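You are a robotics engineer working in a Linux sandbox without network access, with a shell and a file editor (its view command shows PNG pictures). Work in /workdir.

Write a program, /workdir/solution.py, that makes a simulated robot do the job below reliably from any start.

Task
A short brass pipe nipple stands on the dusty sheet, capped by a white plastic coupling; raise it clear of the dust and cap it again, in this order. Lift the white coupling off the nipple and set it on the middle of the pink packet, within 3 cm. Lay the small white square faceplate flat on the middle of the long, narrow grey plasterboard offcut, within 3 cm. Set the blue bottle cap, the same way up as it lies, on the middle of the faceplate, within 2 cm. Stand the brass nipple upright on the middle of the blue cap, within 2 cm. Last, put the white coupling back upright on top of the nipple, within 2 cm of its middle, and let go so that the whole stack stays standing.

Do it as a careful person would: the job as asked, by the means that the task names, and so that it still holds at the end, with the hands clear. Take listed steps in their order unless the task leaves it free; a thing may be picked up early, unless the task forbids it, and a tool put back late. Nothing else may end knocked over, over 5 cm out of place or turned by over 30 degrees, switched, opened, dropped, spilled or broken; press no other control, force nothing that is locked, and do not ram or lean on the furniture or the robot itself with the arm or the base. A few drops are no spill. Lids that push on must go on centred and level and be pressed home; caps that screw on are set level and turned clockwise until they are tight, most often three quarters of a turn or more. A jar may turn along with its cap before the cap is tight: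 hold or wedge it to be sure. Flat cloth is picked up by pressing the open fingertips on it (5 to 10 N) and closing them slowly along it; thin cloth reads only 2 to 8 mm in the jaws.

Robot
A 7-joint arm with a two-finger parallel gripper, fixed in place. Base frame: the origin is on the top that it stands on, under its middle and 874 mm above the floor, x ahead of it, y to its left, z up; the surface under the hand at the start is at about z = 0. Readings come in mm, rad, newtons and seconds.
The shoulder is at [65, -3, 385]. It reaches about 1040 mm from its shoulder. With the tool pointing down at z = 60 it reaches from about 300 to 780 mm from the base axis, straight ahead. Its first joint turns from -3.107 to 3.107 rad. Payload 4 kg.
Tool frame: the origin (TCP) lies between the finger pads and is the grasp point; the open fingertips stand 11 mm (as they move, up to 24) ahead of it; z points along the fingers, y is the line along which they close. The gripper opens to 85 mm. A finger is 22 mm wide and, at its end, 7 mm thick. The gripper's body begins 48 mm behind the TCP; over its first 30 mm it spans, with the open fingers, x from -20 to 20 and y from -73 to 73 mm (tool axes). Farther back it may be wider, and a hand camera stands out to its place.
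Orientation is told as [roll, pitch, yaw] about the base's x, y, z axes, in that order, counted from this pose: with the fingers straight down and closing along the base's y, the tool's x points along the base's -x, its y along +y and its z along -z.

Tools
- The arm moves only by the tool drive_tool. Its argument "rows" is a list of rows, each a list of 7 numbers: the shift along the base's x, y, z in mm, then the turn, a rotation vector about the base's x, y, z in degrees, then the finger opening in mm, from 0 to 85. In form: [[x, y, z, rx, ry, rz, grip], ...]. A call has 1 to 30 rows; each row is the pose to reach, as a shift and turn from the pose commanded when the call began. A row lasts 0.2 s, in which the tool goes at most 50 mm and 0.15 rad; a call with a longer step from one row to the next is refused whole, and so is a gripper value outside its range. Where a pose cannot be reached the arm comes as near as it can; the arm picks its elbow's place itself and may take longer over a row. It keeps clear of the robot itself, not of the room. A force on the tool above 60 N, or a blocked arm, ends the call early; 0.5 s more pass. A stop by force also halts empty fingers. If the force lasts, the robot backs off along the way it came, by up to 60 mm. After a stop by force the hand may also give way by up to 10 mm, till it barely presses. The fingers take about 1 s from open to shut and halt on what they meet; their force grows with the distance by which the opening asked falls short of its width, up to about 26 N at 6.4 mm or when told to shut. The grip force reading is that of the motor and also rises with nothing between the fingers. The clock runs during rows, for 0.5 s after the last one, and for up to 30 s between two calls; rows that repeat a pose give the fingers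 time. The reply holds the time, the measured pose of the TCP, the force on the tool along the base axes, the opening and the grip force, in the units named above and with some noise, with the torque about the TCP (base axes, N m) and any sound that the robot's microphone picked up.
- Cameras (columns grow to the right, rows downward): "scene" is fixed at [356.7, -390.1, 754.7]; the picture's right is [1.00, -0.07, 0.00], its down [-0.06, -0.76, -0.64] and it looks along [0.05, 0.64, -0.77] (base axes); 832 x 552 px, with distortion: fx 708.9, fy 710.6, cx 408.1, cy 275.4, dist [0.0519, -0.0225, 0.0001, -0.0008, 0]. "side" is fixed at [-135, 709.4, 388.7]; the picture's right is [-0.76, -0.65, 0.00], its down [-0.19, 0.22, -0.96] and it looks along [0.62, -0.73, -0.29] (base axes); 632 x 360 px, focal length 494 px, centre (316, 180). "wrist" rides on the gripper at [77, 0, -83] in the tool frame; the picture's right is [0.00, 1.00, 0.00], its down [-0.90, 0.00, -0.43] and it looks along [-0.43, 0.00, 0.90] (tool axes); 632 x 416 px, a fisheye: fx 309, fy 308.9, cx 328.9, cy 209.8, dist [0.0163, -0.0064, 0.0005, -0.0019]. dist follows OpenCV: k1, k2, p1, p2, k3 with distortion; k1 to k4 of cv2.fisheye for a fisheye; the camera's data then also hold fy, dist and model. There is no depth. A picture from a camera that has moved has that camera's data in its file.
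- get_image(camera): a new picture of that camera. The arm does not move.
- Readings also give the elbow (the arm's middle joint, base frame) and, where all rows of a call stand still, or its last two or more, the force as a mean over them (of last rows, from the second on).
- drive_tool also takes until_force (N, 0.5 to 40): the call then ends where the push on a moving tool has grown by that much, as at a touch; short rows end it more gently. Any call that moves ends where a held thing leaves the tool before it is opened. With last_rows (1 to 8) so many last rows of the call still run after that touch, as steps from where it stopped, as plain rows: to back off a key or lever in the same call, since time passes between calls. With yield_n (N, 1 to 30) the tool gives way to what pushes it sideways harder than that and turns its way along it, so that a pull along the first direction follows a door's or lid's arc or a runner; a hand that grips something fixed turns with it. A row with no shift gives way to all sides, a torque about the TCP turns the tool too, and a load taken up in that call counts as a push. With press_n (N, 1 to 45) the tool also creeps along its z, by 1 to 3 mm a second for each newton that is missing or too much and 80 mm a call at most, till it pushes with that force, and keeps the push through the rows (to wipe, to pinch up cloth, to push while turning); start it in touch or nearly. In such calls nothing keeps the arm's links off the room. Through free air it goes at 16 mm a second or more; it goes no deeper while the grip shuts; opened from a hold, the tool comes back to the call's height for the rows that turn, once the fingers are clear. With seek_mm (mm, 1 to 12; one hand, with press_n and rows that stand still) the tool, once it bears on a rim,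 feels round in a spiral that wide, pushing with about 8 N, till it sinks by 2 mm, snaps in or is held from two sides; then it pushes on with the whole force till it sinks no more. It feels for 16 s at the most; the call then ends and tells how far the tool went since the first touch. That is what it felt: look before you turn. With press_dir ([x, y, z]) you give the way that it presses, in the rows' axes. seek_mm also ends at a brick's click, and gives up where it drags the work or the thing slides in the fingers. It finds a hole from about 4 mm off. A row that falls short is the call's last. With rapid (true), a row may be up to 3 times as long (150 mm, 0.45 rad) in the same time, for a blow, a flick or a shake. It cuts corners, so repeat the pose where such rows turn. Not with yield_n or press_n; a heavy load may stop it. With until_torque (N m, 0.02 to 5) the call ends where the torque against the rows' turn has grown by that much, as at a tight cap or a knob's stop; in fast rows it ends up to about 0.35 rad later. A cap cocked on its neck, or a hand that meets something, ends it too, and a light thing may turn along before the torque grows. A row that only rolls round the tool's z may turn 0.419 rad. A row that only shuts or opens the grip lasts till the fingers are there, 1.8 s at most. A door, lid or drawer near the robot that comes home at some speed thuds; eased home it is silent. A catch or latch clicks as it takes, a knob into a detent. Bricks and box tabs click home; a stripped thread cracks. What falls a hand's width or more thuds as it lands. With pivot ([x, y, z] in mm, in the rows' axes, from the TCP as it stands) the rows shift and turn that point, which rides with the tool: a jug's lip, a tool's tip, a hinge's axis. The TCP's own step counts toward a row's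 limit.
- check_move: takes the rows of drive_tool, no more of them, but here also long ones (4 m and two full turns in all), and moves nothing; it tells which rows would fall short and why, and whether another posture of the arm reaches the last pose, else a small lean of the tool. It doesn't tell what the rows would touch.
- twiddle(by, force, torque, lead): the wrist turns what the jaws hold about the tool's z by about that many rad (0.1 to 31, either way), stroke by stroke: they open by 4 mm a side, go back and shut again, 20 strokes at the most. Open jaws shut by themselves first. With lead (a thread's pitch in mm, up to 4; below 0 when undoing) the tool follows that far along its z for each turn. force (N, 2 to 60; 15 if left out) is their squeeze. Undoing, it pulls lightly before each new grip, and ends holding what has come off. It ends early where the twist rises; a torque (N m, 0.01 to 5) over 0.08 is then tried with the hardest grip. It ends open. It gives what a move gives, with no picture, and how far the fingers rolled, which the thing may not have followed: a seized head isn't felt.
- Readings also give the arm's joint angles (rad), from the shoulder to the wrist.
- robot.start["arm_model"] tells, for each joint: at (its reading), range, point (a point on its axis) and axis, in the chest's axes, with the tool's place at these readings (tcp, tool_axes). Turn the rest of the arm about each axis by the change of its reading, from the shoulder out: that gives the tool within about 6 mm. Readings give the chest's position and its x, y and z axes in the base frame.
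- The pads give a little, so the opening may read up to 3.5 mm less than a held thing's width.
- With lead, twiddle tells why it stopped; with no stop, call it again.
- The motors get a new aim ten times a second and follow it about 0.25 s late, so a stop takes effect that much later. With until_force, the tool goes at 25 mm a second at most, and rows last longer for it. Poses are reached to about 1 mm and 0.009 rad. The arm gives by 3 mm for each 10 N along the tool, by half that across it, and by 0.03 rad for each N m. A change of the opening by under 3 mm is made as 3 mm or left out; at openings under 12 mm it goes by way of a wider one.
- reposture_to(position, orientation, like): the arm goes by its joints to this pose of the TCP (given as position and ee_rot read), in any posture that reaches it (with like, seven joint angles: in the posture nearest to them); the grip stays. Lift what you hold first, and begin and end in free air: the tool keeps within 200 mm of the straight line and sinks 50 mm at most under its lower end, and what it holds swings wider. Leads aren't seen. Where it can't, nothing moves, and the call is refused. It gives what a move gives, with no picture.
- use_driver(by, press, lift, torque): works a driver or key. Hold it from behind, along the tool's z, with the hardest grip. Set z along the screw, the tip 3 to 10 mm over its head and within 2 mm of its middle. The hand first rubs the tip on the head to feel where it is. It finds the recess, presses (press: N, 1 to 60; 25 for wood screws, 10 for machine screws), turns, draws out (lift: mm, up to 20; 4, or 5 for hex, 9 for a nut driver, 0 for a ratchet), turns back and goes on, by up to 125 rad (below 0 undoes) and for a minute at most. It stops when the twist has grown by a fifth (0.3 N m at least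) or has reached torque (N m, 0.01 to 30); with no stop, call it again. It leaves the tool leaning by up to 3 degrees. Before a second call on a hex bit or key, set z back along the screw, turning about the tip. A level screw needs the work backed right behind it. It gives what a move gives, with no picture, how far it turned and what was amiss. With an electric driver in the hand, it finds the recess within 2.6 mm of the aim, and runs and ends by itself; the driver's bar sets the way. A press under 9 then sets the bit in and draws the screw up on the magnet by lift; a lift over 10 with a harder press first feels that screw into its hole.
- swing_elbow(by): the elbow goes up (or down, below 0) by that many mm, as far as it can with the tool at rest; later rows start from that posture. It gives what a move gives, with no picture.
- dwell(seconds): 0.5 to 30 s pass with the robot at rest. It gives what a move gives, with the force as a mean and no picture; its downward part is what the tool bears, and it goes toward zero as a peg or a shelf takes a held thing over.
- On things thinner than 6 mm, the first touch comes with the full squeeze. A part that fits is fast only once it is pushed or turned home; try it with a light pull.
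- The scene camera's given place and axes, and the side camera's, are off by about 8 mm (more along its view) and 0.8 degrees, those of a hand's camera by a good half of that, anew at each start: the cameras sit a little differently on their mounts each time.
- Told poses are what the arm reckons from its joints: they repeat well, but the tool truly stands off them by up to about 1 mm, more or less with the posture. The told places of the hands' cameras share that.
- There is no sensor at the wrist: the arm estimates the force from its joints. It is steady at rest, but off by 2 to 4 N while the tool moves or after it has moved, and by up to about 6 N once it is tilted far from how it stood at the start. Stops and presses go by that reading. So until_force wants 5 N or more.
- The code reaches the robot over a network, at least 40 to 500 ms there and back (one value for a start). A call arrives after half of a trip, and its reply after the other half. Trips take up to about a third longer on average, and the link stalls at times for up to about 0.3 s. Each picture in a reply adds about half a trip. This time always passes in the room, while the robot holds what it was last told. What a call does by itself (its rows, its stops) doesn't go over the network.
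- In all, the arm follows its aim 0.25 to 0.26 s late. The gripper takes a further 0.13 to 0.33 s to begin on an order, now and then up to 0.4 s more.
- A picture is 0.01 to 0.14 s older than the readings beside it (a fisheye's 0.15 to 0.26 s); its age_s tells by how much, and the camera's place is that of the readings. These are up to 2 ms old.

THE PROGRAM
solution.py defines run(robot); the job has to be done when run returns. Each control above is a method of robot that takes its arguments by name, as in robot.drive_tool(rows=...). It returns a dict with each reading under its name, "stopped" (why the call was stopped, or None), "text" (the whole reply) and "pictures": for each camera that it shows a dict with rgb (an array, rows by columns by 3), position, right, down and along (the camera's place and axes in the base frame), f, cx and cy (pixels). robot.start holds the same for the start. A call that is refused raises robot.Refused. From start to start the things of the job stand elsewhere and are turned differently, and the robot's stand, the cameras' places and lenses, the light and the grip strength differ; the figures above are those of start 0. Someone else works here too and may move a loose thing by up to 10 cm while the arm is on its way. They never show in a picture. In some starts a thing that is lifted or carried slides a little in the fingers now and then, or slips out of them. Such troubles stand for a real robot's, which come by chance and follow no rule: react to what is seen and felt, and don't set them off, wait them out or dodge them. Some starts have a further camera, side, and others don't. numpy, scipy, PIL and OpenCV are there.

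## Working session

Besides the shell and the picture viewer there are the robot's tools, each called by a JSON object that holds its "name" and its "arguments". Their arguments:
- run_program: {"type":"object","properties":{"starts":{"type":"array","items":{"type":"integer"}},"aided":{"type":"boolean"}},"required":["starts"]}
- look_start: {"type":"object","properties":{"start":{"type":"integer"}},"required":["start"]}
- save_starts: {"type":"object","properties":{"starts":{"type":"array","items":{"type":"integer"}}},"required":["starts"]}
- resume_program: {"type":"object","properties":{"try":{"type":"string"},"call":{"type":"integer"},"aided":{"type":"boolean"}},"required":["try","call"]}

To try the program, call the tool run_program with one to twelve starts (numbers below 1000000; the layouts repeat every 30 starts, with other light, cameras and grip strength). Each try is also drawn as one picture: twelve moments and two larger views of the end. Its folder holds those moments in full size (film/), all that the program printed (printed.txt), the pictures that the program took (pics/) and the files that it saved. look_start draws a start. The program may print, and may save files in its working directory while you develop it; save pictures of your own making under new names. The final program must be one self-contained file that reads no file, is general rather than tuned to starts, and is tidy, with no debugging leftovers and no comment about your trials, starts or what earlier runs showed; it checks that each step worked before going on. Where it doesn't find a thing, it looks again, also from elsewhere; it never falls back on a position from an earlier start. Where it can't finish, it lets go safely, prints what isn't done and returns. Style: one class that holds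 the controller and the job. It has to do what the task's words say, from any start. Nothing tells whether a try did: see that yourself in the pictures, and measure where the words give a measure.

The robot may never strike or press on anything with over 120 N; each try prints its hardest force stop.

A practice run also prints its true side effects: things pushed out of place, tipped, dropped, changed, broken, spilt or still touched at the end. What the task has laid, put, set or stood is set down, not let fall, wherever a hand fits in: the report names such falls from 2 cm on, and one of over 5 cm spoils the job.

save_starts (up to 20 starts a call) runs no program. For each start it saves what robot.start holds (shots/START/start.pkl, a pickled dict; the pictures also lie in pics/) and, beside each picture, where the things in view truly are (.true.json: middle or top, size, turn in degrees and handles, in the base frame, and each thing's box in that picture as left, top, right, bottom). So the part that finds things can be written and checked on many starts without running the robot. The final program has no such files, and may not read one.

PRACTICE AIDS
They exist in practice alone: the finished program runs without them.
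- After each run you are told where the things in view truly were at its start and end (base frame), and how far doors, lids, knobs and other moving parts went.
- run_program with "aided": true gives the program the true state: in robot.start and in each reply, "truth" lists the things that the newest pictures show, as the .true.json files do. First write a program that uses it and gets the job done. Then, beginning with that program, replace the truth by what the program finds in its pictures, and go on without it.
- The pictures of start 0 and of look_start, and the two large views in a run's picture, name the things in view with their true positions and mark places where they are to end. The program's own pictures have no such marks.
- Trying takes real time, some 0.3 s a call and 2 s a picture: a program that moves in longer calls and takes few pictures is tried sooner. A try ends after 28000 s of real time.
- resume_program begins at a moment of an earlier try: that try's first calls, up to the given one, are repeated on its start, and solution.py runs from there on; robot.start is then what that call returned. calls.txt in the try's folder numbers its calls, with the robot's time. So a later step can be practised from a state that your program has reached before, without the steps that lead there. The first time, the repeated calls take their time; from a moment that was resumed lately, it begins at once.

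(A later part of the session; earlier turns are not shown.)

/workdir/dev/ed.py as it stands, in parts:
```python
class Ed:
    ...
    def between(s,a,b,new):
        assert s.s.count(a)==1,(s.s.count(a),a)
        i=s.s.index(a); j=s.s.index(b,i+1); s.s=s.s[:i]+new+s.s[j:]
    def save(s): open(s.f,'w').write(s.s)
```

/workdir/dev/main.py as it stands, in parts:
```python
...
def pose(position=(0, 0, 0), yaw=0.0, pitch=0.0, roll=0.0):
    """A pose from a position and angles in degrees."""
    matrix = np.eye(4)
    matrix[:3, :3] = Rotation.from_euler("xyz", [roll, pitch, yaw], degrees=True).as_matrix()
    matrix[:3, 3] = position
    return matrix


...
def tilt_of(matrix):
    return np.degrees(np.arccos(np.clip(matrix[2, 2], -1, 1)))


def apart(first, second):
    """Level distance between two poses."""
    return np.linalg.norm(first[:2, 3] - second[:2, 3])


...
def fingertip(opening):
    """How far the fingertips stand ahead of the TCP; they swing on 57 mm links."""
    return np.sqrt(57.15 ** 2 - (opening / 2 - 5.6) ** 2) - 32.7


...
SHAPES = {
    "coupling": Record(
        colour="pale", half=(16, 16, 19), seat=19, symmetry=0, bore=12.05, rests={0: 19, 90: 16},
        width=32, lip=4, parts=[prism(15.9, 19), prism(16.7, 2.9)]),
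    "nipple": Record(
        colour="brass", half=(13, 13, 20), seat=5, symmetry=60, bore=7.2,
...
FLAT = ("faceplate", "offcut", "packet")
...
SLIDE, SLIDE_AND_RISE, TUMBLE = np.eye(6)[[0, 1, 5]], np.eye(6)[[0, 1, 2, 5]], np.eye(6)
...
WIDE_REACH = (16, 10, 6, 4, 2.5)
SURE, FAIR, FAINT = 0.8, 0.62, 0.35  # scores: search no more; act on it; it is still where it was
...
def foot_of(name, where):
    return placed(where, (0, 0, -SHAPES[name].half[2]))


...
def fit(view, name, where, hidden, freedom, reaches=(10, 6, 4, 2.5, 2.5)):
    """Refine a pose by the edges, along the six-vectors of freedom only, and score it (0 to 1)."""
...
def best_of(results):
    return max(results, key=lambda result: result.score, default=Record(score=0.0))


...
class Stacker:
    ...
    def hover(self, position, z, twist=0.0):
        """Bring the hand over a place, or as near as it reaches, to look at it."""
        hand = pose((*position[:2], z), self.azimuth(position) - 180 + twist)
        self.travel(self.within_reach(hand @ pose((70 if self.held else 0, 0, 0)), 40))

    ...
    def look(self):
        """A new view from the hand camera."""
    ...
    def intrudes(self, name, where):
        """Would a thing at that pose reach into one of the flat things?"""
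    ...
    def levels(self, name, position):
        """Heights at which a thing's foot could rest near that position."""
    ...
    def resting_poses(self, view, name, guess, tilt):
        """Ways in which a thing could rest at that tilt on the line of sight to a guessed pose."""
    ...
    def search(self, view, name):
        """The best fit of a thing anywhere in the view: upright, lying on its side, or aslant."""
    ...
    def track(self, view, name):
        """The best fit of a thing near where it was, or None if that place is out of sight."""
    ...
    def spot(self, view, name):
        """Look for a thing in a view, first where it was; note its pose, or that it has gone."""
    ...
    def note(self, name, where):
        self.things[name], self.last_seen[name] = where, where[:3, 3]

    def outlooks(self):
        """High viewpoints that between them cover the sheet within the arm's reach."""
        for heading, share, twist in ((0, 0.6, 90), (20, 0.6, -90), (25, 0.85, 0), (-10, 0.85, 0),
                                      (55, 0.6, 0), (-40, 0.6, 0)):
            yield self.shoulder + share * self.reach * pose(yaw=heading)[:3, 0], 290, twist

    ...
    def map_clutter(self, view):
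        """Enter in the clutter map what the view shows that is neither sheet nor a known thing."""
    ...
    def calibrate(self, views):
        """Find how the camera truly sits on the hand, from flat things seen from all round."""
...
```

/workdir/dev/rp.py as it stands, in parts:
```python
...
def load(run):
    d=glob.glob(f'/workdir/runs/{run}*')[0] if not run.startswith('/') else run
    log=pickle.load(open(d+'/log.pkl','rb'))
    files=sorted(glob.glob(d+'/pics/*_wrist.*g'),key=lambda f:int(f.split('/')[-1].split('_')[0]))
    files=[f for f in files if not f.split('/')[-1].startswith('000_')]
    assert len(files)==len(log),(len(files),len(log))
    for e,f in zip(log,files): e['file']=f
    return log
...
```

```bash
cd /workdir; sed -n 800,1200p dev/main.py
```

```text
        """The camera mount that makes all sightings agree, and each one's error in pixels."""
        first = {sighting.name: sighting.pose for sighting in reversed(sightings)}
        slots = {name: 6 + 3 * index for index, name in enumerate(first)}

        def errors(values):
            mount = nudged(self.told_mount, values[:6])
            for sighting in sightings:
                name, shape = sighting.name, SHAPES[sighting.name]
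                x, y, turn = values[slots[name]:slots[name] + 3]
                yaw = yaw_of(sighting.pose)
                if shape.symmetry:
                    yaw += wrapped(yaw_of(first[name]) - yaw, shape.symmetry) + turn
                where = pose((first[name][0, 3] + x, first[name][1, 3] + y, shape.half[2]), yaw)
                yield sighting.match.weights * misfit(
                    sighting.view.lens, sighting.view.hand @ mount, where, sighting.match)

        values = np.zeros(6 + 3 * len(first))
        prior = np.append([0.05] * 3 + [0.5] * 3, np.full(3 * len(first), 0.001))
        for scale in (4.0, 0.5):
            values = least_squares(lambda v: np.concatenate([*errors(v), prior * v]), values,
                                   loss="soft_l1", f_scale=scale, max_nfev=25).x
        return nudged(self.told_mount, values[:6]), [abs(error).mean() for error in errors(values)]

    def check_hold(self, view):
        """Measure how the held thing sits in the fingers, where it may have slid or swung."""
        name, axes = self.held, view.hand[:3, :3].T
        sliding = np.hstack([axes, np.zeros((3, 3))])
        swinging = np.vstack([sliding, np.append(np.zeros(3), axes[1])])
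        where = view.hand @ self.in_hand
        best = fit(view, name, where, view.blind, sliding, (4, 2.5, 2.5))
        if best.score < 0.9:
            slid = best_of(fit(view, name, shifted(where, -drop * UP), view.blind, sliding)
                           for drop in (0, 4, 8, 12, 17, 22))
            if slid.score > best.score + 0.1:
                best = slid
        if best.score < FAIR:
            swung = best_of(fit(view, name, nudged(where, [*(-drop * UP), *(swing * axes[1])]),
                                view.blind, swinging, (10, 8, 6, 4, 4, 2.5))
                            for drop, swing in product((0, 12), (0, -15, 15, -35, 35)))
            if swung.score > max(best.score + 0.2, 0.7):
                best = swung
        if best.score < 0.35:
            raise RuntimeError(f"the {name} is not seen in the fingers")
        self.in_hand = np.linalg.inv(view.hand) @ best.pose

    # ------------------------------------------------------------------ picking

    def plan_grasp(self, name, opening, tried):
        """The hand's pose for taking a thing; one on its side is taken aslant, to be stood up."""
        shape, where = SHAPES[name], self.things[name]
        if tilt_of(where) < 45:
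            frame, deepest = where, shape.half[2] - shape.lip
            turns = np.arange(0, 360, shape.symmetry or 15) + (30 if name == "nipple" else 0)
            ways = product(turns, (0, 4, 8, 16, 25), (deepest, 0) if shape.lip else (deepest,))
        else:
            frame = pose(where[:3, 3], np.degrees(np.arctan2(where[1, 2], where[0, 2])))
            deepest, slant = shape.half[0] - 2.5, tilt_of(where) - 90
            ways = [(turn, lean + sign * slant, deepest)
                    for (turn, sign), lean in product(((0, 1), (180, -1)), (-35, 55))]
        hands, costs = [], []
        for turn, lean, below_middle in ways:
            depth = (below_middle - 11 * abs(np.sin(np.radians(lean)))) / np.cos(np.radians(lean))
            hand = frame @ pose(yaw=turn, pitch=lean) @ pose((0, 0, fingertip(shape.width) - depth))
            again = sum(abs(hand[:3, 1] @ old[:3, 1]) > 0.9 and hand[:3, 2] @ old[:3, 2] > 0.8
                        and abs((hand - old)[2, 3]) < 7 for old in tried)
            hands.append(hand)
            costs.append(0.3 * abs(lean) + 0.4 * (deepest - below_middle) + 12 * again)
        return self.cheapest(hands, costs, opening, without=name)

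    def stays(self, name, tolerance):
        """Look again: is the thing still where it was?"""
        before = self.things[name]
        return bool(self.spot(self.look(), name)) and np.linalg.norm(
            self.things[name][:3, 3] - before[:3, 3]) < tolerance

    def reach_for(self, name, tried):
        """Bring the open fingers round a thing, looking at each stage; tell whether that worked."""
        shape = SHAPES[name]
        opening = min(shape.width + 18, 85)
        if self.wound_up():
            self.unwind()
        if name not in self.things:
            self.find(name)
        if self.grip != opening:
            self.set_grip(opening)
        grasp = self.plan_grasp(name, opening, tried)
        up = self.things[name][:3, 2] if tilt_of(self.things[name]) < 45 else UP
        clear = 2 * min(shape.half[2], self.things[name][2, 3]) + 4
        self.travel(shifted(grasp, (clear + 40) * UP))
        if not self.stays(name, 12):
            return False
        grasp = self.plan_grasp(name, opening, tried)
        self.travel(shifted(grasp, (clear + 20) * UP))
        self.go(shifted(grasp, clear * up))
        tried.append(grasp)
        before = self.things[name]
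        if not self.stays(name, 3):
            return False
        grasp = shifted(grasp, (self.things[name] - before)[:3, 3])
        tips = (0, 0, -fingertip(opening))
        self.settle(shifted(grasp, clear * up), tips, 0.4 if opening - shape.width < 6 else 1.0)
        if shape.lip == 0:  # a thin thing is taken as deep as can be: feel for what it lies on
            if self.shift(up * ((grasp - self.hand)[:3, 3] @ up - 4), 2, until_force=TOUCH):
                self.shift(0.9 * up)
        else:
            self.shift(up * ((grasp - self.hand)[:3, 3] @ up), 4, until_force=TOUCH)
        return (self.hand - grasp)[:3, 3] @ up < (5 if shape.lip else 2.5) and self.stays(name, 4)

    def pick(self, name):
        """Take a thing and lift it clear."""
        shape, tried = SHAPES[name], []
        for _ in range(5):
            if self.reach_for(name, tried):
                break
            self.rise()
        else:
            raise RuntimeError(f"the fingers did not get round the {name}")
        self.set_grip(shape.width - 9)
        where = self.things.pop(name)
        if not self.holding() or abs(self.reading["opening"] - shape.width) > 5:
            raise RuntimeError(f"the fingers did not close on the {name} as they should")
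        relative = np.linalg.inv(self.hand) @ where
        pitch = wrapped(np.degrees(np.arctan2(relative[0, 2], relative[2, 2])), 180)
        self.held, self.in_hand = name, pose((relative[0, 3], 0, relative[2, 3]), pitch=pitch)
        self.set_down = {pair for pair in self.set_down if pair[0] != name or pair == UNCAP[:2]}
        sleeved = (name == "coupling" and "nipple" in self.things
                   and apart(where, self.things["nipple"]) < 12)
        self.shift((CARRY_GAP + 15 * sleeved) * UP, 4)
        self.check_hold(self.look())
        if sleeved:
            self.note("nipple", pose((*where[:2, 3], self.things["nipple"][2, 3])))

    def rise(self):
        """Draw the empty hand straight up till it is over everything near."""
        points = placed(self.hand, self.body(self.reading["opening"]))
        self.shift(max(25 - gap(points, widened(self.heights(), 20)), 10) * UP, 12)

    # ------------------------------------------------------------------ placing

    def plan_release(self, seat, yaws, standoff=0.0):
        """The hand's pose that stands the held thing upright on a point."""
        middle = seat + SHAPES[self.held].half[2] * UP
        hands = [pose(middle, yaw) @ np.linalg.inv(self.in_hand) for yaw in yaws]
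        costs = [0.01 * abs(self.twist(hand) - self.twist(self.hand))
                 + min(self.awkwardness(hand @ pose((standoff, 0, 0))), 20) for hand in hands]
        return self.cheapest(hands, costs, self.reading["opening"] + 10)

    def approach(self, base):
        """Carry the held thing to where the camera sees its base; give the yaw to set it down."""
        shape = SHAPES[base]
        turns, standoff = ((0, 180), 0) if shape.symmetry == 180 else (range(0, 360, 15), 35)
        for _ in range(5):
            if base not in self.things:
                self.find(base)
            where = self.things[base]
            yaws = yaw_of(where) + np.array(turns)
            release = self.plan_release(seat_of(base, where), yaws, standoff)
            rise = shape.half[2] - shape.seat + CARRY_GAP + 4
            over = placed(pose(yaw=yaw_of(release)), (standoff, 0, rise))
            heights = self.heights()
            around = np.zeros_like(heights)  # the base may have been pushed aside since it was seen
            cv2.circle(around, tuple(map(int, cells(where[:3, 3])[::-1])), int(110 / MAP_CELL),
                       float(min(top_of(base, where), 22) - 8), -1)
            self.travel(self.within_reach(shifted(release, over), 8), np.maximum(heights, around))
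            view = self.look()
            self.check_hold(view)
            if self.spot(view, base) and np.linalg.norm((self.things[base] - where)[:3, 3]) < 10:
                return yaw_of(release)
        raise RuntimeError(f"the {base} is not seen steadily")

    def overhang(self):
        """How far the fingertips reach below the held thing, as when it has slid up in them."""
        tips = placed(np.linalg.inv(self.in_hand), (0, 0, -fingertip(self.reading["opening"])))
        return max(-SHAPES[self.held].half[2] - tips[2], 0)

    def lower(self, seat, distance):
        """Lower the held thing till it touches; tell whether its foot has come to the seat."""
        if distance > 24:
            self.shift((22 - distance) * UP, 3, until_force=TOUCH)
        self.shift(-(min(distance, 24) + 14) * UP, 1, until_force=TOUCH)
        self.check_hold(self.look())
        return -4 < foot_of(self.held, self.hand @ self.in_hand)[2] - seat[2] < 4 + self.overhang()

    def release(self):
        """Open the fingers, draw back, and see that the thing stands where it was left."""
        name, where = self.held, self.hand @ self.in_hand
        self.held = None
        self.set_grip(min(SHAPES[name].width + 18, 85))
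        level = min(self.levels(name, where[:3, 3]), key=lambda z: abs(z - foot_of(name, where)[2]))
        self.note(name, pose((*where[:2, 3], level + SHAPES[name].half[2]), yaw_of(where)))
        self.shift((2 * SHAPES[name].half[2] + 35) * UP, 8)
        view = self.look()
        if not self.spot(view, name):
            raise RuntimeError(f"the {name} is not seen where it was set down")
        return view

    def place(self, base, tolerance):
        """Set the held thing on the middle of its base; the coupling is slid over the nipple."""
        name, shape = self.held, SHAPES[base]
        sleeve = shape.half[2] - shape.seat
        for bias in ((0, 0), (0, 0), (1, 0), (-1, 0), (0, 1), (0, -1), (2, 0), (-2, 0)):
            yaw = self.approach(base)
            if not self.stands_ready(base):
                raise RuntimeError(f"the {base} is no longer in its place")
            before = self.things[base]
            seat = seat_of(base, before) + placed(pose(yaw=yaw), (*bias, 0))
            clear = max(sleeve, self.overhang()) + 4
            self.go(shifted(self.plan_release(seat, [yaw]), (clear + 8) * UP))
            view = self.look()
            self.check_hold(view)
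            if not sleeve and not (self.spot(view, base) and apart(self.things[base], before) < 5):
                continue
            above = shifted(self.plan_release(seat, [yaw]), clear * UP)
            self.go(above)
            self.settle(above, foot_of(name, self.in_hand), 0.35 if sleeve else 1.0)
            if self.lower(seat, clear):
                break
            self.shift((seat[2] + clear + 8 - foot_of(name, self.hand @ self.in_hand)[2]) * UP, 4)
        else:
            raise RuntimeError(f"the {name} did not come to rest on the {base}")
        view = self.release()
        if not sleeve:
            self.spot(view, base)
        if not self.rests_on(name, base, tolerance):
            raise RuntimeError(f"the {name} does not stand on the middle of the {base}")
        self.set_down.add((name, base))

    def park(self):
        """Stand the held thing on the nearest free patch of the sheet."""
        room = widened(self.heights(), max(SHAPES[self.held].half) + 35)
        here = (self.hand @ self.in_hand)[:3, 3] * [1, 1, 0]
        hands, costs = [], []
        for radius, heading in product(range(0, 241, 30), range(0, 360, 30)):
            spot = here + radius * pose(yaw=heading)[:3, 0]
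            if room[cells(spot)] == 0 and np.linalg.norm(spot[:2] - self.shoulder[:2]) > 300:
                middle = spot + SHAPES[self.held].half[2] * UP
                for yaw in self.azimuth(spot) - 180 + np.array([0, -45, 45, -90, 90]):
                    hands.append(pose(middle, yaw) @ np.linalg.inv(self.in_hand))
                    costs.append(0.03 * radius)
        if not hands:
            raise LookupError("there is no free patch on the sheet")
        release = self.cheapest(hands, costs, self.reading["opening"] + 10)
        self.travel(shifted(release, CARRY_GAP * UP))
        self.feel_down()
        self.release()

    def feel_down(self):
        """Lower the held thing till it touches whatever is under it."""
        for _ in range(8):
            if self.shift(-40 * UP, 1.5, until_force=TOUCH):
                return

    # ------------------------------------------------------------------ the job

    def rests_on(self, name, base, tolerance):
        if name not in self.things or base not in self.things:
            return False
        offset = foot_of(name, self.things[name]) - seat_of(base, self.things[base])
        return (np.hypot(*offset[:2]) < tolerance and abs(offset[2]) < 3.5
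                and tilt_of(self.things[name]) < 8)

    def stands_ready(self, base):
        """Is a thing level and, if it belongs on another, on that one?"""
        return tilt_of(self.things[base]) < 8 and all(
            self.rests_on(*step) for step in STACK if step[0] == base)

    def open_steps(self):
        """The steps still to do, in their order."""
        steps = [] if UNCAP[:2] in self.set_down else [UNCAP]
        for index, step in enumerate(STACK):
            if step[:2] not in self.set_down or not self.rests_on(*step):
                return steps + STACK[index:]
        return steps

    def uppermost(self, name, sparing=None):
        """The topmost of the things that lie on a thing, or the thing itself if it is bare."""
        there = self.things[name]
        for other, where in self.things.items():
            local = placed(np.linalg.inv(there), where[:3, 3])
            within = np.all(abs(local) < (*np.minimum(SHAPES[name].half[:2], 55), 90))
            higher = where[2, 3] > there[2, 3] + 5
            if within and higher and other not in (name, sparing, "offcut", "packet"):
                return self.uppermost(other)
        return name

    def take_step(self, name, base, tolerance):
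        """Do a step, or first what it needs: clear what is on top, stand up what has fallen."""
        for wanted in (base, name):
            if wanted not in self.things:
                self.find(wanted)
        on_thing, on_base = self.uppermost(name), self.uppermost(base, sparing=name)
        moved = on_thing if on_thing != name else on_base if on_base != base else name
        self.pick(moved)
        if moved != name or tilt_of(self.in_hand) > 30:
            self.park()
        else:
            self.place(base, tolerance)

    def review(self, position):
        """Look over a place from above and bring what is known of the things there up to date."""
        self.hover(position, 175)
        view = self.look()
        for name in sorted(self.things, key=lambda name: -self.things[name][2, 3]):
            hidden = self.hidden(view, name, self.things[name][2, 3])
            if visible_outline(view, name, self.things[name], hidden)[1] > 0.45:
                self.spot(view, name)

    def recover(self, mishaps):
        """After so many mishaps in a row: put down what is held, draw back, and take stock."""
        if self.held:
            if mishaps > 2:
                self.unwind()
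            self.park()
        elif self.holding():
            self.set_grip(min(self.reading["opening"] + 18, 85))
        position = self.hand[:3, 3]
        self.shift(50 * UP, 10)
        if self.wound_up() or mishaps > 2:
            self.unwind()
        self.review(position)

    def work(self):
        """Take steps till a last look finds the whole stack standing."""
        mishaps = 0
        for _ in range(MAX_MOVES):
            try:
                if mishaps:
                    self.recover(mishaps)
                if not self.calibrated:
                    self.survey()
                if self.open_steps():
                    self.take_step(*self.open_steps()[0])
                if not self.open_steps():
                    self.review(self.things["nipple"][:3, 3])
                    if not self.open_steps():
                        return
                mishaps = 0
            except (RuntimeError, self.robot.Refused) as error:
                print(f"Trying again: {error}.")
                mishaps += 1
                if mishaps > MAX_MISHAPS:
                    raise LookupError("too much went wrong in a row") from error

    def let_go(self):
        """Set down whatever is still held, where it is, and take the hand clear."""
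        try:
            if self.held:
                self.feel_down()
            self.held = None
            if self.holding():
                self.set_grip(min(self.reading["opening"] + 18, 85))
            self.shift(max(180 - self.hand[2, 3], 1) * UP, 12)
        except (RuntimeError, self.robot.Refused) as error:
            print(f"While letting go: {error}.")

    def run(self):
        try:
            self.work()
        except Exception as error:  # whatever ends the job, the hand still has to let go safely
            print(f"Giving up: {error}.")
        if self.open_steps():
            self.let_go()
            steps = [f"{name} on {base}" for name, base, _ in self.open_steps()]
            print(f"Not done: {'; '.join(steps)}.")
        else:
            print("Done: the stack stands, with the coupling back on the nipple.")


def run(robot):
    Stacker(robot).run()
```

```bash
cd /workdir/dev; cat t12.py; echo ------; cat rp.py; echo -----; cat t7.py; echo ------; cat tail.py; echo -----; cat ed.py; cat chk.py; ls ../runs; nproc
```

```text
"""best false find per thing (true one masked) and true scores, in calibrated high views"""
from rp import *
from multiprocessing import Pool
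def one(d):
    L=load(d); k=next(i for i,e in enumerate(L) if e['cal'] and len(e['things'])>=5); T=L[k]['things']; out=[]
    for n in list(range(k))[:5]+[len(L)-1]:
        s,v=stacker(L[n],mount=L[k]['mount']); blind=v.blind.copy()
        TT=T if n<k else L[n]['things']
        for name in ('coupling','nipple','cap','faceplate','offcut','packet'):
            if name not in TT: continue
            s.things={a:b for a,b in TT.items() if a!=name}
            v.blind=blind; r=s.search(v,name)
            true=r.score>0 and M.apart(r.pose,TT[name])<12
            if true: out.append((d[-8:],n,name,True,r.score,r.match.visible,r.pose))
            v.blind=blind|M.covered(v,M.solid(name,TT[name]),6); r=s.search(v,name)
            if r.score>0.55: out.append((d[-8:],n,name,False,r.score,r.match.visible,r.pose))
    return out
if __name__=='__main__':
    runs=sorted(sum([glob.glob(f'/workdir/runs/{p}*') for p in sys.argv[1].split(',')],[]))
    with Pool(2) as p: R=sum(p.map(one,runs,1),[])
    pickle.dump(R,open('t12.pkl','wb'))
    for name in M.SHAPES:
        print(name,'true',np.percentile([r[4] for r in R if r[2]==name and r[3]] or [0],[0,5,25,50]).round(2))
    for r in sorted(R,key=lambda r:(r[2],-r[4])):
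        if not r[3] and r[4]>0.64: print(*r[:3],round(r[4],2),round(r[5],2),r[6][:3,3].round(),round(M.tilt_of(r[6])))
------
"""replay helpers: rebuild views from a dev run"""
import sys, pickle, glob, numpy as np, cv2, importlib
sys.path.insert(0,'/workdir/dev')
import main as M
from PIL import Image
def load(run):
    d=glob.glob(f'/workdir/runs/{run}*')[0] if not run.startswith('/') else run
    log=pickle.load(open(d+'/log.pkl','rb'))
    files=sorted(glob.glob(d+'/pics/*_wrist.*g'),key=lambda f:int(f.split('/')[-1].split('_')[0]))
    files=[f for f in files if not f.split('/')[-1].startswith('000_')]
    assert len(files)==len(log),(len(files),len(log))
    for e,f in zip(log,files): e['file']=f
    return log
def stacker(e,mount=None):
    s=M.Stacker.__new__(M.Stacker)
    s.reading=e['reading']; s.things={k:v.copy() for k,v in e['things'].items()}; s.last_seen={}; s.held=e['held']; s.in_hand=e['in_hand']
    s.mount=e['mount'] if mount is None else mount; s.told_mount=e['told']; s.calibrated=e['cal'] or mount is not None
    s.clutter=np.zeros((M.MAP_SIZE,)*2,np.float32)
    pic=dict(e['pic']); pic['rgb']=np.array(Image.open(e['file']).convert('RGB'))
    class R:
        def get_image(_,camera): return {'pictures':{'wrist':pic}}
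    s.robot=R(); v=s.look(); v.raw=pic['rgb']
    return s,v
def draw(v,items,z=4,half=70,centre=None,hidden=None):
    img=v.raw
    if centre is None: centre=M.project(v.lens,v.camera,items[0][1][:3,3])
    x0,y0=int(centre[0])-half,int(centre[1])-half
    A=np.float32([[z,0,-z*x0+(z-1)/2],[0,z,-z*y0+(z-1)/2]])
    out=cv2.warpAffine(img,A,(2*half*z,2*half*z),flags=cv2.INTER_CUBIC)
    for (name,w),c in zip(items,[(0,255,0),(255,0,0),(255,255,0),(0,255,255),(255,0,255)]*3):
        for pts,px,n,col in M.visible_outline(v,name,w,v.blind if hidden is None else hidden)[0]:
            for p in px: cv2.circle(out,tuple(np.round(A@[*p,1]).astype(int).tolist()),1,c,-1)
    return out
def sheet(imgs,cols,fn='/workdir/dev/m.jpg'):
    h=max(i.shape[0] for i in imgs); w=max(i.shape[1] for i in imgs); rows=-(-len(imgs)//cols)
    o=np.zeros((rows*h,cols*w,3),np.uint8)
    for k,i in enumerate(imgs): o[k//cols*h:k//cols*h+i.shape[0],k%cols*w:k%cols*w+i.shape[1]]=i
    Image.fromarray(o).save(fn,quality=90)
-----
"""replay every spot/hold of dev runs with the present code"""
from rp import *
import re,time
from multiprocessing import Pool
def one(d):
    L=load(d); lines=open(d+'/out.txt').read().split('\n'); out=[]; started=False; cache={}
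    for l in lines:
        if '# pick' in l: started=True
        m=re.search(r'(spot|hold) (\d+) (\w+)',l)
        if not m or not started: continue
        n=int(m[2]); name=m[3]
        if n>int(sys.argv[2]): break
        if n not in cache: cache={n:stacker(L[n])}
        s,v=cache[n]; t=L[n]['truth'].get(name); t0=time.time()
        old=re.search(r'score ([\d.]+)',l); old=float(old[1]) if old else 0
        if m[1]=='spot':
            r=s.spot(v,name); w,sc=(r.pose,r.score) if r else (None,0)
        else:
            try: s.check_hold(v); w=v.hand@s.in_hand; sc=M.fit(v,name,w,v.blind,M.SLIDE,()).score
            except RuntimeError: w,sc=None,0
        e=w[:3,3]-t['centre'] if t and w is not None else np.zeros(3)
        out.append((d.split('/')[-1],n,m[1],name,old,sc,e,M.tilt_of(w) if w is not None else -1,t['tilt'] if t else None,time.time()-t0))
    return out
if __name__=='__main__':
    runs=sorted(sum([glob.glob(f'/workdir/runs/{p}*') for p in sys.argv[1].split(',')],[]))
    with Pool(2) as p: R=sum(p.map(one,runs,1),[])
    for k in sorted({(r[2],r[3]) for r in R}):
        sc=[r[5] for r in R if (r[2],r[3])==k]; print(k,len(sc),np.round(np.percentile(sc,[0,2,10,50]),2))
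    for r in R:
        if r[5]<0.7 or abs(r[6]).max()>2.6 or (r[8] is not None and abs(r[7]-r[8])>5): print(*r[:4],f'old {r[4]:.2f} new {r[5]:.2f}',r[6].round(1),f'tilt {r[7]:.0f}/{r[8]} {r[9]:.1f}s')
------


# ==== development logging ====
import time as _t, pickle as _pk, traceback as _tb, zlib as _z
_N=dict(coupling='white pipe coupling',packet='wall plug packet',faceplate='blank faceplate',offcut='plasterboard offcut',cap='bottle cap',nipple='brass nipple')
def _f(a,n=1): return '['+' '.join(f'{x:.{n}f}' for x in a)+']'
class Dev(Stacker):
    def __init__(s,robot):
        s.out=open('out.txt','w',buffering=1); s.log=[]; s.truth={}; s.t0=_t.time(); super().__init__(robot)
    def p(s,*a): print(f"{s.reading['clock']:6.1f}",*a,file=s.out)
    def drive(s,rows,**o):
        try: return super().drive(rows,**o)
        finally:
            r=s.reading; ex=[l for l in r['text'].split('\n') if l.startswith(('heard','out of'))]
            s.p('  drive',len(rows),_f(rows[-1]),'->',_f(r['position']),_f(np.degrees(r['ee_rot'])),'F',_f(r['force']),'op',r['opening'],'q',_f(np.array(r['joint angles'])[2:],2),(r['stopped'] or '')[:70],*ex)
    def look(s):
        if len(s.log)>130: raise LookupError('dev cap on looks')
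        g=s.robot.get_image; box=[]
        class R:
            def get_image(_,camera): box.append(g(camera=camera)); return box[0]
        rb=s.robot; s.robot=R()
        try: v=super().look()
        finally: s.robot=rb
        s.truth={k:t for k,n in _N.items() for t in box[0].get('truth',[]) if t['name']==n}
        pic=dict(box[0]['pictures']['wrist']); pic.pop('rgb')
        s.log.append(dict(pic=pic,reading={k:s.reading[k] for k in ('position','ee_rot','opening','clock')},truth=s.truth,things={k:w.copy() for k,w in s.things.items()},held=s.held,in_hand=s.in_hand,mount=s.mount,told=s.told_mount,cal=s.calibrated))
        v.n=len(s.log)-1; v.truth=s.truth; s.p(' look',v.n); return v
    def err(s,v,name,w):
        t=v.truth.get(name); return f"err {_f(w[:3,3]-t['centre'])} ttilt {t['tilt']}" if t else ''
    def spot(s,v,name):
        t=_t.process_time(); r=super().spot(v,name)
        s.p('   spot',v.n,name,*((_f(r.pose[:3,3]),f'yaw {yaw_of(r.pose):.1f} tilt {tilt_of(r.pose):.0f} score {r.score:.2f} vis {r.match.visible:.2f}',s.err(v,name,r.pose)) if r else ('NONE',v.truth.get(name,{}).get('centre'))),f'{_t.process_time()-t:.1f}s'); return r
    def check_hold(s,v):
        super().check_hold(v); r=fit(v,s.held,v.hand@s.in_hand,v.blind,SLIDE,())
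        s.p('   hold',v.n,s.held,_f(s.in_hand[:3,3],2),f'tilt {tilt_of(s.in_hand):.1f} score {r.score:.2f}',s.err(v,s.held,v.hand@s.in_hand))
    def adjust_mount(s,si):
        m,e=super().adjust_mount(si); s.p('mount',_f(m[:3,3],2),_f(Rotation.from_matrix(m[:3,:3]@s.told_mount[:3,:3].T).as_rotvec(degrees=True),2),' '.join(f'{x.view.n}{x.name[0]}:{y:.2f}' for x,y in zip(si,e))); return m,e
def _wrap(n):
    def f(s,*a,**k):
        s.p('#',n,*[x for x in a if isinstance(x,(str,float,int))])
        try: r=getattr(Stacker,n)(s,*a,**k)
        except Exception as e: s.p('!',n,repr(e)); raise
        if isinstance(r,(bool,np.bool_)) and not r: s.p('!',n,'False')
        return r
    setattr(Dev,n,f)
for _n in ('survey','pick','reach_for','place','approach','lower','release','park','find','review','recover','unwind','let_go'): _wrap(_n)
def run(robot):
    d=Dev(robot)
    try: d.run()
    finally: d.p('real',round(_t.time()-d.t0),'cpu',round(_t.process_time())); _pk.dump(d.log,open('log.pkl','wb'))
-----
class Ed:
    def __init__(s,f='/workdir/dev/main.py'): s.f=f; s.s=open(f).read()
    def __call__(s,a,b):
        assert s.s.count(a)==1,(s.s.count(a),a)
        s.s=s.s.replace(a,b)
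    def between(s,a,b,new):
        assert s.s.count(a)==1,(s.s.count(a),a)
        i=s.s.index(a); j=s.s.index(b,i+1); s.s=s.s[:i]+new+s.s[j:]
    def save(s): open(s.f,'w').write(s.s)
import sys,glob,re,numpy as np
for d in sorted(glob.glob(f'/workdir/runs/{sys.argv[1]}*')):
    print('==',d.split('/')[-1]); cal=False; n=0; errs=[]
    for l in open(d+'/out.txt'):
        if 'pick' in l: cal=True
        if ' mount ' in l: last=l
        flag=False
        m=re.search(r'score ([\d.]+)',l); e=re.search(r'err \[([^\]]*)\]',l); t=re.search(r' tilt ([\d.]+)',l)
        if cal:
            if m and float(m[1])<float(sys.argv[2] if len(sys.argv)>2 else 0.75): flag=True
            if e:
                v=np.array(e[1].split(),float); errs.append(v)
                if abs(v).max()>2.5: flag=True
            if 'NONE' in l or ' ! ' in l or 'heard' in l or 'out of reach' in l or re.search('# (find|park|recover|unwind|let_go)',l): flag=True
        if flag and n<int(sys.argv[3] if len(sys.argv)>3 else 25): print(re.sub(r'F \[[^\]]*\]','',l.rstrip())[:210]); n+=1
    print('   ',last.strip()[:150]); print('   ',l.strip(), 'median err',np.round(np.median(errs,0),1) if errs else '')
003_start0
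004_start1
005_start14
005_start2
005_start21
005_start3
005_start5
005_start6
006_start1
007_start1
008_start0
008_start11
008_start14
008_start19
008_start2
008_start21
008_start3
008_start6
009_start0
009_start10
009_start12
009_start21
009_start4
009_start7
009_start8
009_start9
010_start10
010_start12
010_start13
010_start15
010_start16
010_start17
010_start18
010_start20
010_start22
010_start23
010_start7
010_start8
011_start114
011_start115
011_start116
011_start117
011_start118
011_start119
011_start120
011_start121
011_start122
011_start123
011_start124
011_start125
012_start126
012_start127
012_start128
012_start129
012_start130
012_start131
012_start132
012_start133
012_start134
012_start135
012_start136
012_start137
013_start138
013_start139
013_start140
013_start141
013_start142
013_start143
013_start144
013_start145
013_start146
013_start147
013_start148
013_start149
2
```

```bash
cd /workdir/dev; cat > t13.py <<'E'
from rp import *
R=pickle.load(open('t12.pkl','rb'))
for name in M.SHAPES:
    T=np.array([(r[4],r[5]) for r in R if r[2]==name and r[3]]); F=np.array([(r[4],r[5],M.tilt_of(r[6]),r[6][2,3]) for r in R if r[2]==name and not r[3] and r[4]>0.62]).reshape(-1,4)
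    print(name,len(T),len(F))
    if len(T): print('  true vis pct',np.percentile(T[:,1],[0,5,10,25,50]).round(2),' low true',sorted(map(tuple,T.round(2).tolist()))[:6])
    for w in (0.3,0.5):
        mt=T[:,0]-w*(1-T[:,1]) if len(T) else [0]; mf=F[:,0]-w*(1-F[:,1])
        print('  w',w,'true',np.percentile(mt,[0,5,10,25,50]).round(2),'false top',np.sort(mf)[::-1][:12].round(2))
    i=np.argsort(-(F[:,0]-0.5*(1-F[:,1])))[:10]; print(F[i].round(2).tolist())
E
python3 t13.py
```

```text
coupling 55 124
  true vis pct [0.54 0.91 1.   1.   1.  ]  low true [(0.65, 0.54), (0.8, 0.8), (0.86, 0.95), (0.87, 1.0), (0.88, 1.0), (0.88, 1.0)]
  w 0.3 true [0.51 0.84 0.88 0.89 0.93] false top [0.86 0.82 0.81 0.81 0.79 0.78 0.78 0.77 0.76 0.76 0.76 0.76]
  w 0.5 true [0.42 0.81 0.88 0.89 0.93] false top [0.78 0.76 0.75 0.75 0.74 0.74 0.74 0.73 0.73 0.73 0.73 0.72]
[[0.97, 0.62, 90.0, 28.5], [0.76, 1.0, 90.0, 37.5], [0.91, 0.67, 90.0, 28.5], [0.75, 1.0, 90.0, 28.5], [0.74, 1.0, 90.0, 28.5], [0.74, 1.0, 90.0, 28.5], [0.84, 0.8, 87.8, 15.62], [0.85, 0.76, 90.0, 37.5], [0.92, 0.63, 90.0, 28.5], [0.73, 1.0, 90.0, 16.0]]
nipple 28 0
  true vis pct [0.56 0.59 0.62 0.68 0.75]  low true [(0.4, 0.63), (0.51, 0.69), (0.52, 0.61), (0.58, 0.62), (0.58, 0.76), (0.6, 0.68)]
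  w 0.3 true [0.29 0.41 0.45 0.52 0.56] false top []
  w 0.5 true [0.22 0.33 0.38 0.46 0.51] false top []
[]
cap 148 0
  true vis pct [0.52 0.56 0.57 0.6  1.  ]  low true [(0.88, 0.57), (0.89, 0.57), (0.9, 0.55), (0.9, 0.55), (0.91, 0.56), (0.91, 0.57)]
  w 0.3 true [0.75 0.79 0.83 0.87 1.  ] false top []
  w 0.5 true [0.66 0.7  0.74 0.79 1.  ] false top []
[]
faceplate 189 104
  true vis pct [0.53 0.7  0.81 1.   1.  ]  low true [(0.51, 0.81), (0.85, 0.53), (0.87, 1.0), (0.96, 0.79), (0.96, 0.83), (0.97, 0.8)]
  w 0.3 true [0.45 0.88 0.93 0.98 1.  ] false top [0.86 0.86 0.86 0.86 0.85 0.85 0.85 0.85 0.83 0.83 0.83 0.83]
  w 0.5 true [0.42 0.83 0.89 0.98 1.  ] false top [0.86 0.86 0.86 0.85 0.85 0.85 0.85 0.84 0.83 0.83 0.83 0.82]
[[0.86, 1.0, 10.01, 14.35], [0.86, 1.0, 9.89, 14.12], [0.86, 1.0, 10.79, 16.44], [0.85, 1.0, 10.08, 14.08], [0.85, 1.0, 9.49, 14.12], [0.85, 1.0, 9.42, 14.01], [0.85, 1.0, 9.87, 15.23], [0.89, 0.89, 8.42, 18.16], [0.83, 1.0, 9.68, 14.99], [0.83, 1.0, 9.66, 14.1]]
offcut 172 47
  true vis pct [0.51 0.56 0.56 0.61 0.86]  low true [(0.82, 0.77), (0.84, 0.72), (0.84, 0.88), (0.84, 1.0), (0.84, 1.0), (0.85, 0.8)]
  w 0.3 true [0.75 0.83 0.85 0.87 0.91] false top [0.76 0.75 0.73 0.7  0.69 0.67 0.66 0.66 0.65 0.65 0.65 0.63]
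  w 0.5 true [0.7  0.76 0.77 0.79 0.89] false top [0.67 0.66 0.64 0.64 0.61 0.59 0.58 0.58 0.58 0.57 0.56 0.56]
[[0.9, 0.55, 0.0, 6.25], [0.89, 0.53, 0.0, 6.25], [0.68, 0.92, 0.0, 6.25], [0.87, 0.55, 0.0, 6.25], [0.8, 0.62, 0.0, 6.25], [0.78, 0.63, 0.0, 6.25], [0.77, 0.64, 0.0, 6.25], [0.76, 0.65, 0.0, 6.25], [0.75, 0.67, 0.0, 6.25], [0.89, 0.36, 9.4, 8.24]]
packet 150 14
  true vis pct [0.51 0.62 0.69 0.82 1.  ]  low true [(0.94, 1.0), (0.96, 0.78), (0.96, 1.0), (0.97, 0.63), (0.97, 0.77), (0.97, 0.92)]
  w 0.3 true [0.83 0.87 0.9  0.94 0.98] false top [0.68 0.67 0.66 0.65 0.65 0.64 0.64 0.63 0.63 0.62 0.62 0.61]
  w 0.5 true [0.73 0.8  0.84 0.9  0.98] false top [0.62 0.62 0.6  0.59 0.59 0.59 0.58 0.58 0.58 0.57 0.57 0.56]
[[0.63, 0.98, 0.0, 10.0], [0.72, 0.79, 0.0, 10.0], [0.77, 0.66, 0.0, 10.0], [0.63, 0.92, 0.0, 10.0], [0.82, 0.55, 0.0, 10.0], [0.66, 0.86, 0.0, 10.0], [0.69, 0.79, 0.0, 10.0], [0.73, 0.7, 0.0, 10.0], [0.65, 0.86, 0.0, 10.0], [0.76, 0.62, 0.0, 10.0]]
```

```bash
cd /workdir; python3 - <<'E'
import glob,re,numpy as np
for d in sorted(glob.glob('runs/01[123]*')):
    ys={}; order=[]
    for l in open(d+'/out.txt'):
        m=re.search(r'hold \d+ (\w+) \[([^\]]*)\]',l)
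        if m:
            if not order or order[-1][0]!=m[1]: order.append((m[1],[]))
            order[-1][1].append(float(m[2].split()[1]))
    print(d[-3:],' '.join(f'{n[:3]} {y[0]:+.1f}/{np.mean(y):+.1f}' for n,y in order))
E
```

```text
114 cou +1.2/+1.2 fac +1.1/+1.1 cap +1.1/+1.1 nip +1.2/+1.2 cou +1.2/+1.2
115 cou -0.2/-0.2 fac -0.0/+0.0 cap -0.1/-0.1 nip -0.2/-0.2 cou -0.1/-0.1
116 cou +0.1/+0.1 fac +0.1/+0.1 cap +0.1/+0.1 nip +0.1/+0.1 cou +0.2/+0.2
117 cou +0.3/+0.3 fac +0.4/+0.4 cap +0.3/+0.3 nip +0.4/+0.4 cou +0.3/+0.3
118 cou -0.2/-0.2 fac -0.2/-0.2 cap -0.3/-0.2 nip -0.2/-0.2 cou -0.3/-0.3
119 cou +0.1/+0.1 fac +0.1/+0.1 cap +0.1/+0.0 nip +0.2/+0.2 cou +0.0/+0.1
120 cou +0.1/+0.0 fac -0.1/-0.1 cap -0.1/-0.1 nip -0.1/-0.1 cou -0.0/-0.1
121 cou -0.2/-0.2 fac -0.1/-0.1 cap -0.3/-0.3 nip -0.1/-0.1 cou -0.3/-0.3
122 cou -0.2/-0.1 fac -0.1/-0.1 cap -0.3/-0.2 nip -0.1/-0.1 cou -0.1/-0.1
123 cou +0.2/+0.2 fac +0.2/+0.2 cap +0.2/+0.2 nip +0.2/+0.2 cou +0.1/+0.1
124 cou +0.1/+0.1 fac +0.1/+0.1 cap -0.0/+0.0 nip +0.1/+0.1 cou +0.1/+0.1
125 cou +0.0/+0.0 fac +0.0/+0.1 cap -0.0/-0.0 nip -0.1/-0.0 cou +0.0/+0.0
126 cou +0.2/+0.2 fac +0.2/+0.2 cap +0.1/+0.1 nip +0.3/+0.3 cou +0.2/+0.2
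127 cou +0.2/+0.2 fac +0.3/+0.3 cap +0.2/+0.2 nip +0.2/+0.2 cou +0.3/+0.3
128 cou -0.1/-0.1 fac +0.1/+0.0 cap -0.1/-0.0 nip +0.1/+0.1 cou +0.1/+0.1
129 cou -0.1/-0.1 fac -0.0/-0.1 cap -0.1/-0.1 nip -0.1/-0.1 cou -0.2/-0.2
130 cou -0.2/-0.2 fac -0.1/-0.1 cap -0.2/-0.2 nip -0.2/-0.2 cou -0.3/-0.3
131 cou +0.3/+0.3 fac +0.2/+0.2 cap +0.2/+0.2 nip +0.4/+0.4 cou +0.3/+0.3
132 cou +0.2/+0.3 fac +0.4/+0.3 cap +0.2/+0.3 nip +0.4/+0.4 cou +0.2/+0.3
133 cou +0.6/+0.6 fac +0.5/+0.5 cap +0.4/+0.4 nip +0.5/+0.5 cou +0.6/+0.6
134 cou +0.1/+0.0 fac +0.1/+0.1 cap +0.1/+0.0 nip +0.1/+0.1 cou +0.1/+0.1
135 cou +0.0/+0.1 fac -0.1/-0.0 cap -0.1/-0.1 nip +0.0/+0.0 cou +0.0/+0.0
136 cou +0.1/+0.1 fac +0.2/+0.2 cap +0.1/+0.2 nip +0.1/+0.2 cou +0.2/+0.2
137 cou +0.1/+0.1 fac +0.1/+0.0 cap -0.0/+0.0 nip -0.0/-0.0 cou +0.0/+0.0
138 cou -0.2/-0.3 fac -0.3/-0.3 cap -0.3/-0.3 nip -0.3/-0.3 cou -0.3/-0.3
139 cou +0.5/+0.5 fac +0.5/+0.5 cap +0.5/+0.5 nip +0.5/+0.5 cou +0.6/+0.6
140 cou +0.0/+0.0 fac -0.0/-0.1 cap -0.1/-0.1 nip +0.0/-0.0 cou -0.0/-0.0
141 cou +0.2/+0.1 fac +0.1/+0.1 cap -0.0/+0.0 nip +0.1/+0.1 cou -0.0/-0.0
142 cou -0.2/-0.2 fac -0.2/-0.2 cap -0.2/-0.2 nip -0.2/-0.3 cou -0.2/-0.3
143 cou -0.5/-0.5 fac -0.3/-0.3 cap -0.5/-0.4 nip -0.5/-0.5 cou -0.5/-0.4
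144 cou +1.3/+1.3 fac +1.1/+1.2 cap +1.3/+1.3 nip +1.5/+1.5 cou +1.3/+1.4
145 cou -0.1/-0.1 fac -0.0/-0.0 cap -0.1/-0.1 nip -0.0/-0.0 cou -0.1/-0.1
146 cou +0.4/+0.4 fac +0.3/+0.3 cap +0.2/+0.2 nip +0.3/+0.3 cou +0.3/+0.3
147 cou +0.2/+0.2 fac +0.2/+0.2 cap +0.2/+0.2 nip +0.3/+0.3 cou +0.2/+0.3
148 cou +0.1/+0.1 fac +0.0/+0.0 cap -0.1/-0.1 nip -0.1/-0.1 cou -0.1/-0.1
149 cou -0.7/-0.6 fac -0.4/-0.5 cap -0.6/-0.6 nip -0.6/-0.6 cou -0.6/-0.5
```

```bash
cd /workdir/dev; python3 - <<'E'
from ed import Ed
e=Ed()
# --- merit of a sighting
e('''def best_of(results):
    return max(results, key=lambda result: result.score, default=Record(score=0.0))
''','''def best_of(results):
    return max(results, key=lambda result: result.score, default=NOTHING)


def merit(result):
    """How far a find can be trusted: less if much of it is hidden, or if it is not upright."""
    if not result.score:
        return 0.0
    return result.score - 0.3 * (1 - result.match.visible) - 0.08 * (tilt_of(result.pose) > 2)


def surest(results):
    """The most trustworthy of the finds that fit well enough to act on."""
    return max((result for result in results if result.score > FAIR), key=merit, default=NOTHING)
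''')
e('''MAP_CELL, MAP_SIZE = 4.0, 600
''','''NOTHING = Record(score=0.0)
MAP_CELL, MAP_SIZE = 4.0, 600
''')
e.between('''        best = likest = Record(score=0.0)
''','''    def track(self''','''        best = likest = NOTHING
        for tilt, guess in product(shape.rests, guesses):
            for where in self.resting_poses(view, name, guess, tilt):
                hidden = self.hidden(view, name, where[2, 3])
                result = fit(view, name, where, hidden, freedom, WIDE_REACH)
                if result.match.visible > 0.5 and abs((result.pose - where)[2, 3]) < 20:
                    likest = best_of([likest, result])
                    if not (self.calibrated and self.intrudes(name, result.pose)):
                        best = surest([best, result])
            if merit(best) > SURE:
                return best
        if self.calibrated and best.score < 0.72 and likest.score > 0.25:
            hidden = self.hidden(view, name, likest.pose[2, 3] + 10)
            aslant = fit(view, name, likest.pose, hidden, TUMBLE, (10, 8, 6, 6, 4, 4, 2.5))
            if aslant.score > max(best.score + 0.12, SURE) and 0 < aslant.pose[2, 3] < 65:
                return aslant
        return best

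''')
e('''        result, needed = tracked or Record(score=0.0), FAIR
        if tracked and apart(tracked.pose, self.things[name]) < 2:
            needed = FAINT
        if result.score < SURE:
            found = self.search(view, name)
            if found.score > (max(result.score + 0.05, FAIR) if tracked else 0.7):
                result = found
''','''        result, needed = tracked or NOTHING, FAIR
        if tracked and apart(tracked.pose, self.things[name]) < 2:
            needed = FAINT
        if result.score < SURE:
            found = self.search(view, name)
            if (found.score > result.score + 0.05) if tracked else (merit(found) > 0.72):
                result = found
''')
e('''        tracked = self.track(view, name) if name in self.things and self.calibrated else None
''','''        tracked = self.track(view, name) if name in self.things else None
''')
e('''        self.things[name], self.last_seen[name] = where, where[:3, 3]
''','''        self.things[name], self.last_seen[name] = where, where[:3, 3]
        if name == "coupling" and self.capped and foot_of(name, where)[2] > 15:
            self.note("nipple", pose((*where[:2, 3], SHAPES["nipple"].half[2])))
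''')
e('''        if name == "coupling":
            levels.append''','''        if name == "coupling" and self.capped:
            levels.append''')
e('''        for viewpoint in near + list(self.outlooks()):
            self.hover(*viewpoint)
            if self.spot(self.look(), name):
                return
        raise LookupError(f"the {name} is nowhere to be seen")
''','''        best = NOTHING
        for viewpoint in near + list(self.outlooks()):
            self.hover(*viewpoint)
            best = surest([best, self.search(self.look(), name)])
            if merit(best) > SURE:
                break
        if best is NOTHING:
            raise LookupError(f"the {name} is nowhere to be seen")
        self.note(name, best.pose)
''')
e.between('''        wanted, views = [name''','''    def calibrate(self''','''        finds, views = {name: NOTHING for name in (*FLAT[::-1], "cap", "coupling")}, []
        for viewpoint in self.outlooks():
            self.hover(*viewpoint)
            views.append(self.look())
            for name in finds:
                finds[name] = surest([finds[name], self.search(views[-1], name)])
                if finds[name] is not NOTHING:
                    self.note(name, finds[name].pose)
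            if len(views) > 1 and min(map(merit, finds.values())) > SURE:
                break
        if "faceplate" not in self.things:
            raise LookupError("the faceplate is nowhere to be seen")
        if not any(self.calibrate(views if first else []) for first in (True, False, False)):
            raise LookupError("the hand camera could not be calibrated")
        self.things.clear()
        for view in views:
            view.camera = view.hand @ self.mount
        for name in finds:
            best = surest(self.search(view, name) for view in views)
            if merit(best) > 0.72:
                self.note(name, best.pose)
        for view in views:
            self.map_clutter(view)

''')
# --- midline, capped
e('''        self.clutter = np.zeros((MAP_SIZE, MAP_SIZE), np.float32)
        self.calibrated = False
''','''        self.midline = 0.0          # y in the hand's frame at which the camera sees held things
        self.capped = True          # the coupling has not been lifted yet
        self.clutter = np.zeros((MAP_SIZE, MAP_SIZE), np.float32)
        self.calibrated = False
''')
e('''            hand = frame @ pose(yaw=turn, pitch=lean) @ pose((0, 0, fingertip(shape.width) - depth))
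''','''            tcp = (0, -self.midline, fingertip(shape.width) - depth)
            hand = frame @ pose(yaw=turn, pitch=lean) @ pose(tcp)
''')
e('''        self.held, self.in_hand = name, pose((relative[0, 3], 0, relative[2, 3]), pitch=pitch)
''','''        self.held = name
        self.in_hand = pose((relative[0, 3], self.midline, relative[2, 3]), pitch=pitch)
''')
e('''        if sleeved:
            self.note("nipple", pose((*where[:2, 3], self.things["nipple"][2, 3])))
''','''        self.midline = np.clip(self.in_hand[1, 3], -2, 2)
        self.capped &= name != "coupling"
''')
e.save()
E
sed -i 's/s.clutter=np.zeros/s.capped=e.get("capped",False); s.midline=0; s.clutter=np.zeros/' rp.py
sed -i 's/cal=s.calibrated))/cal=s.calibrated,capped=s.capped))/' tail.py
grep -n "Record(score" main.py; awk 'length>100' main.py; python3 -c "import main"
```

```text
151:NOTHING = Record(score=0.0)
```

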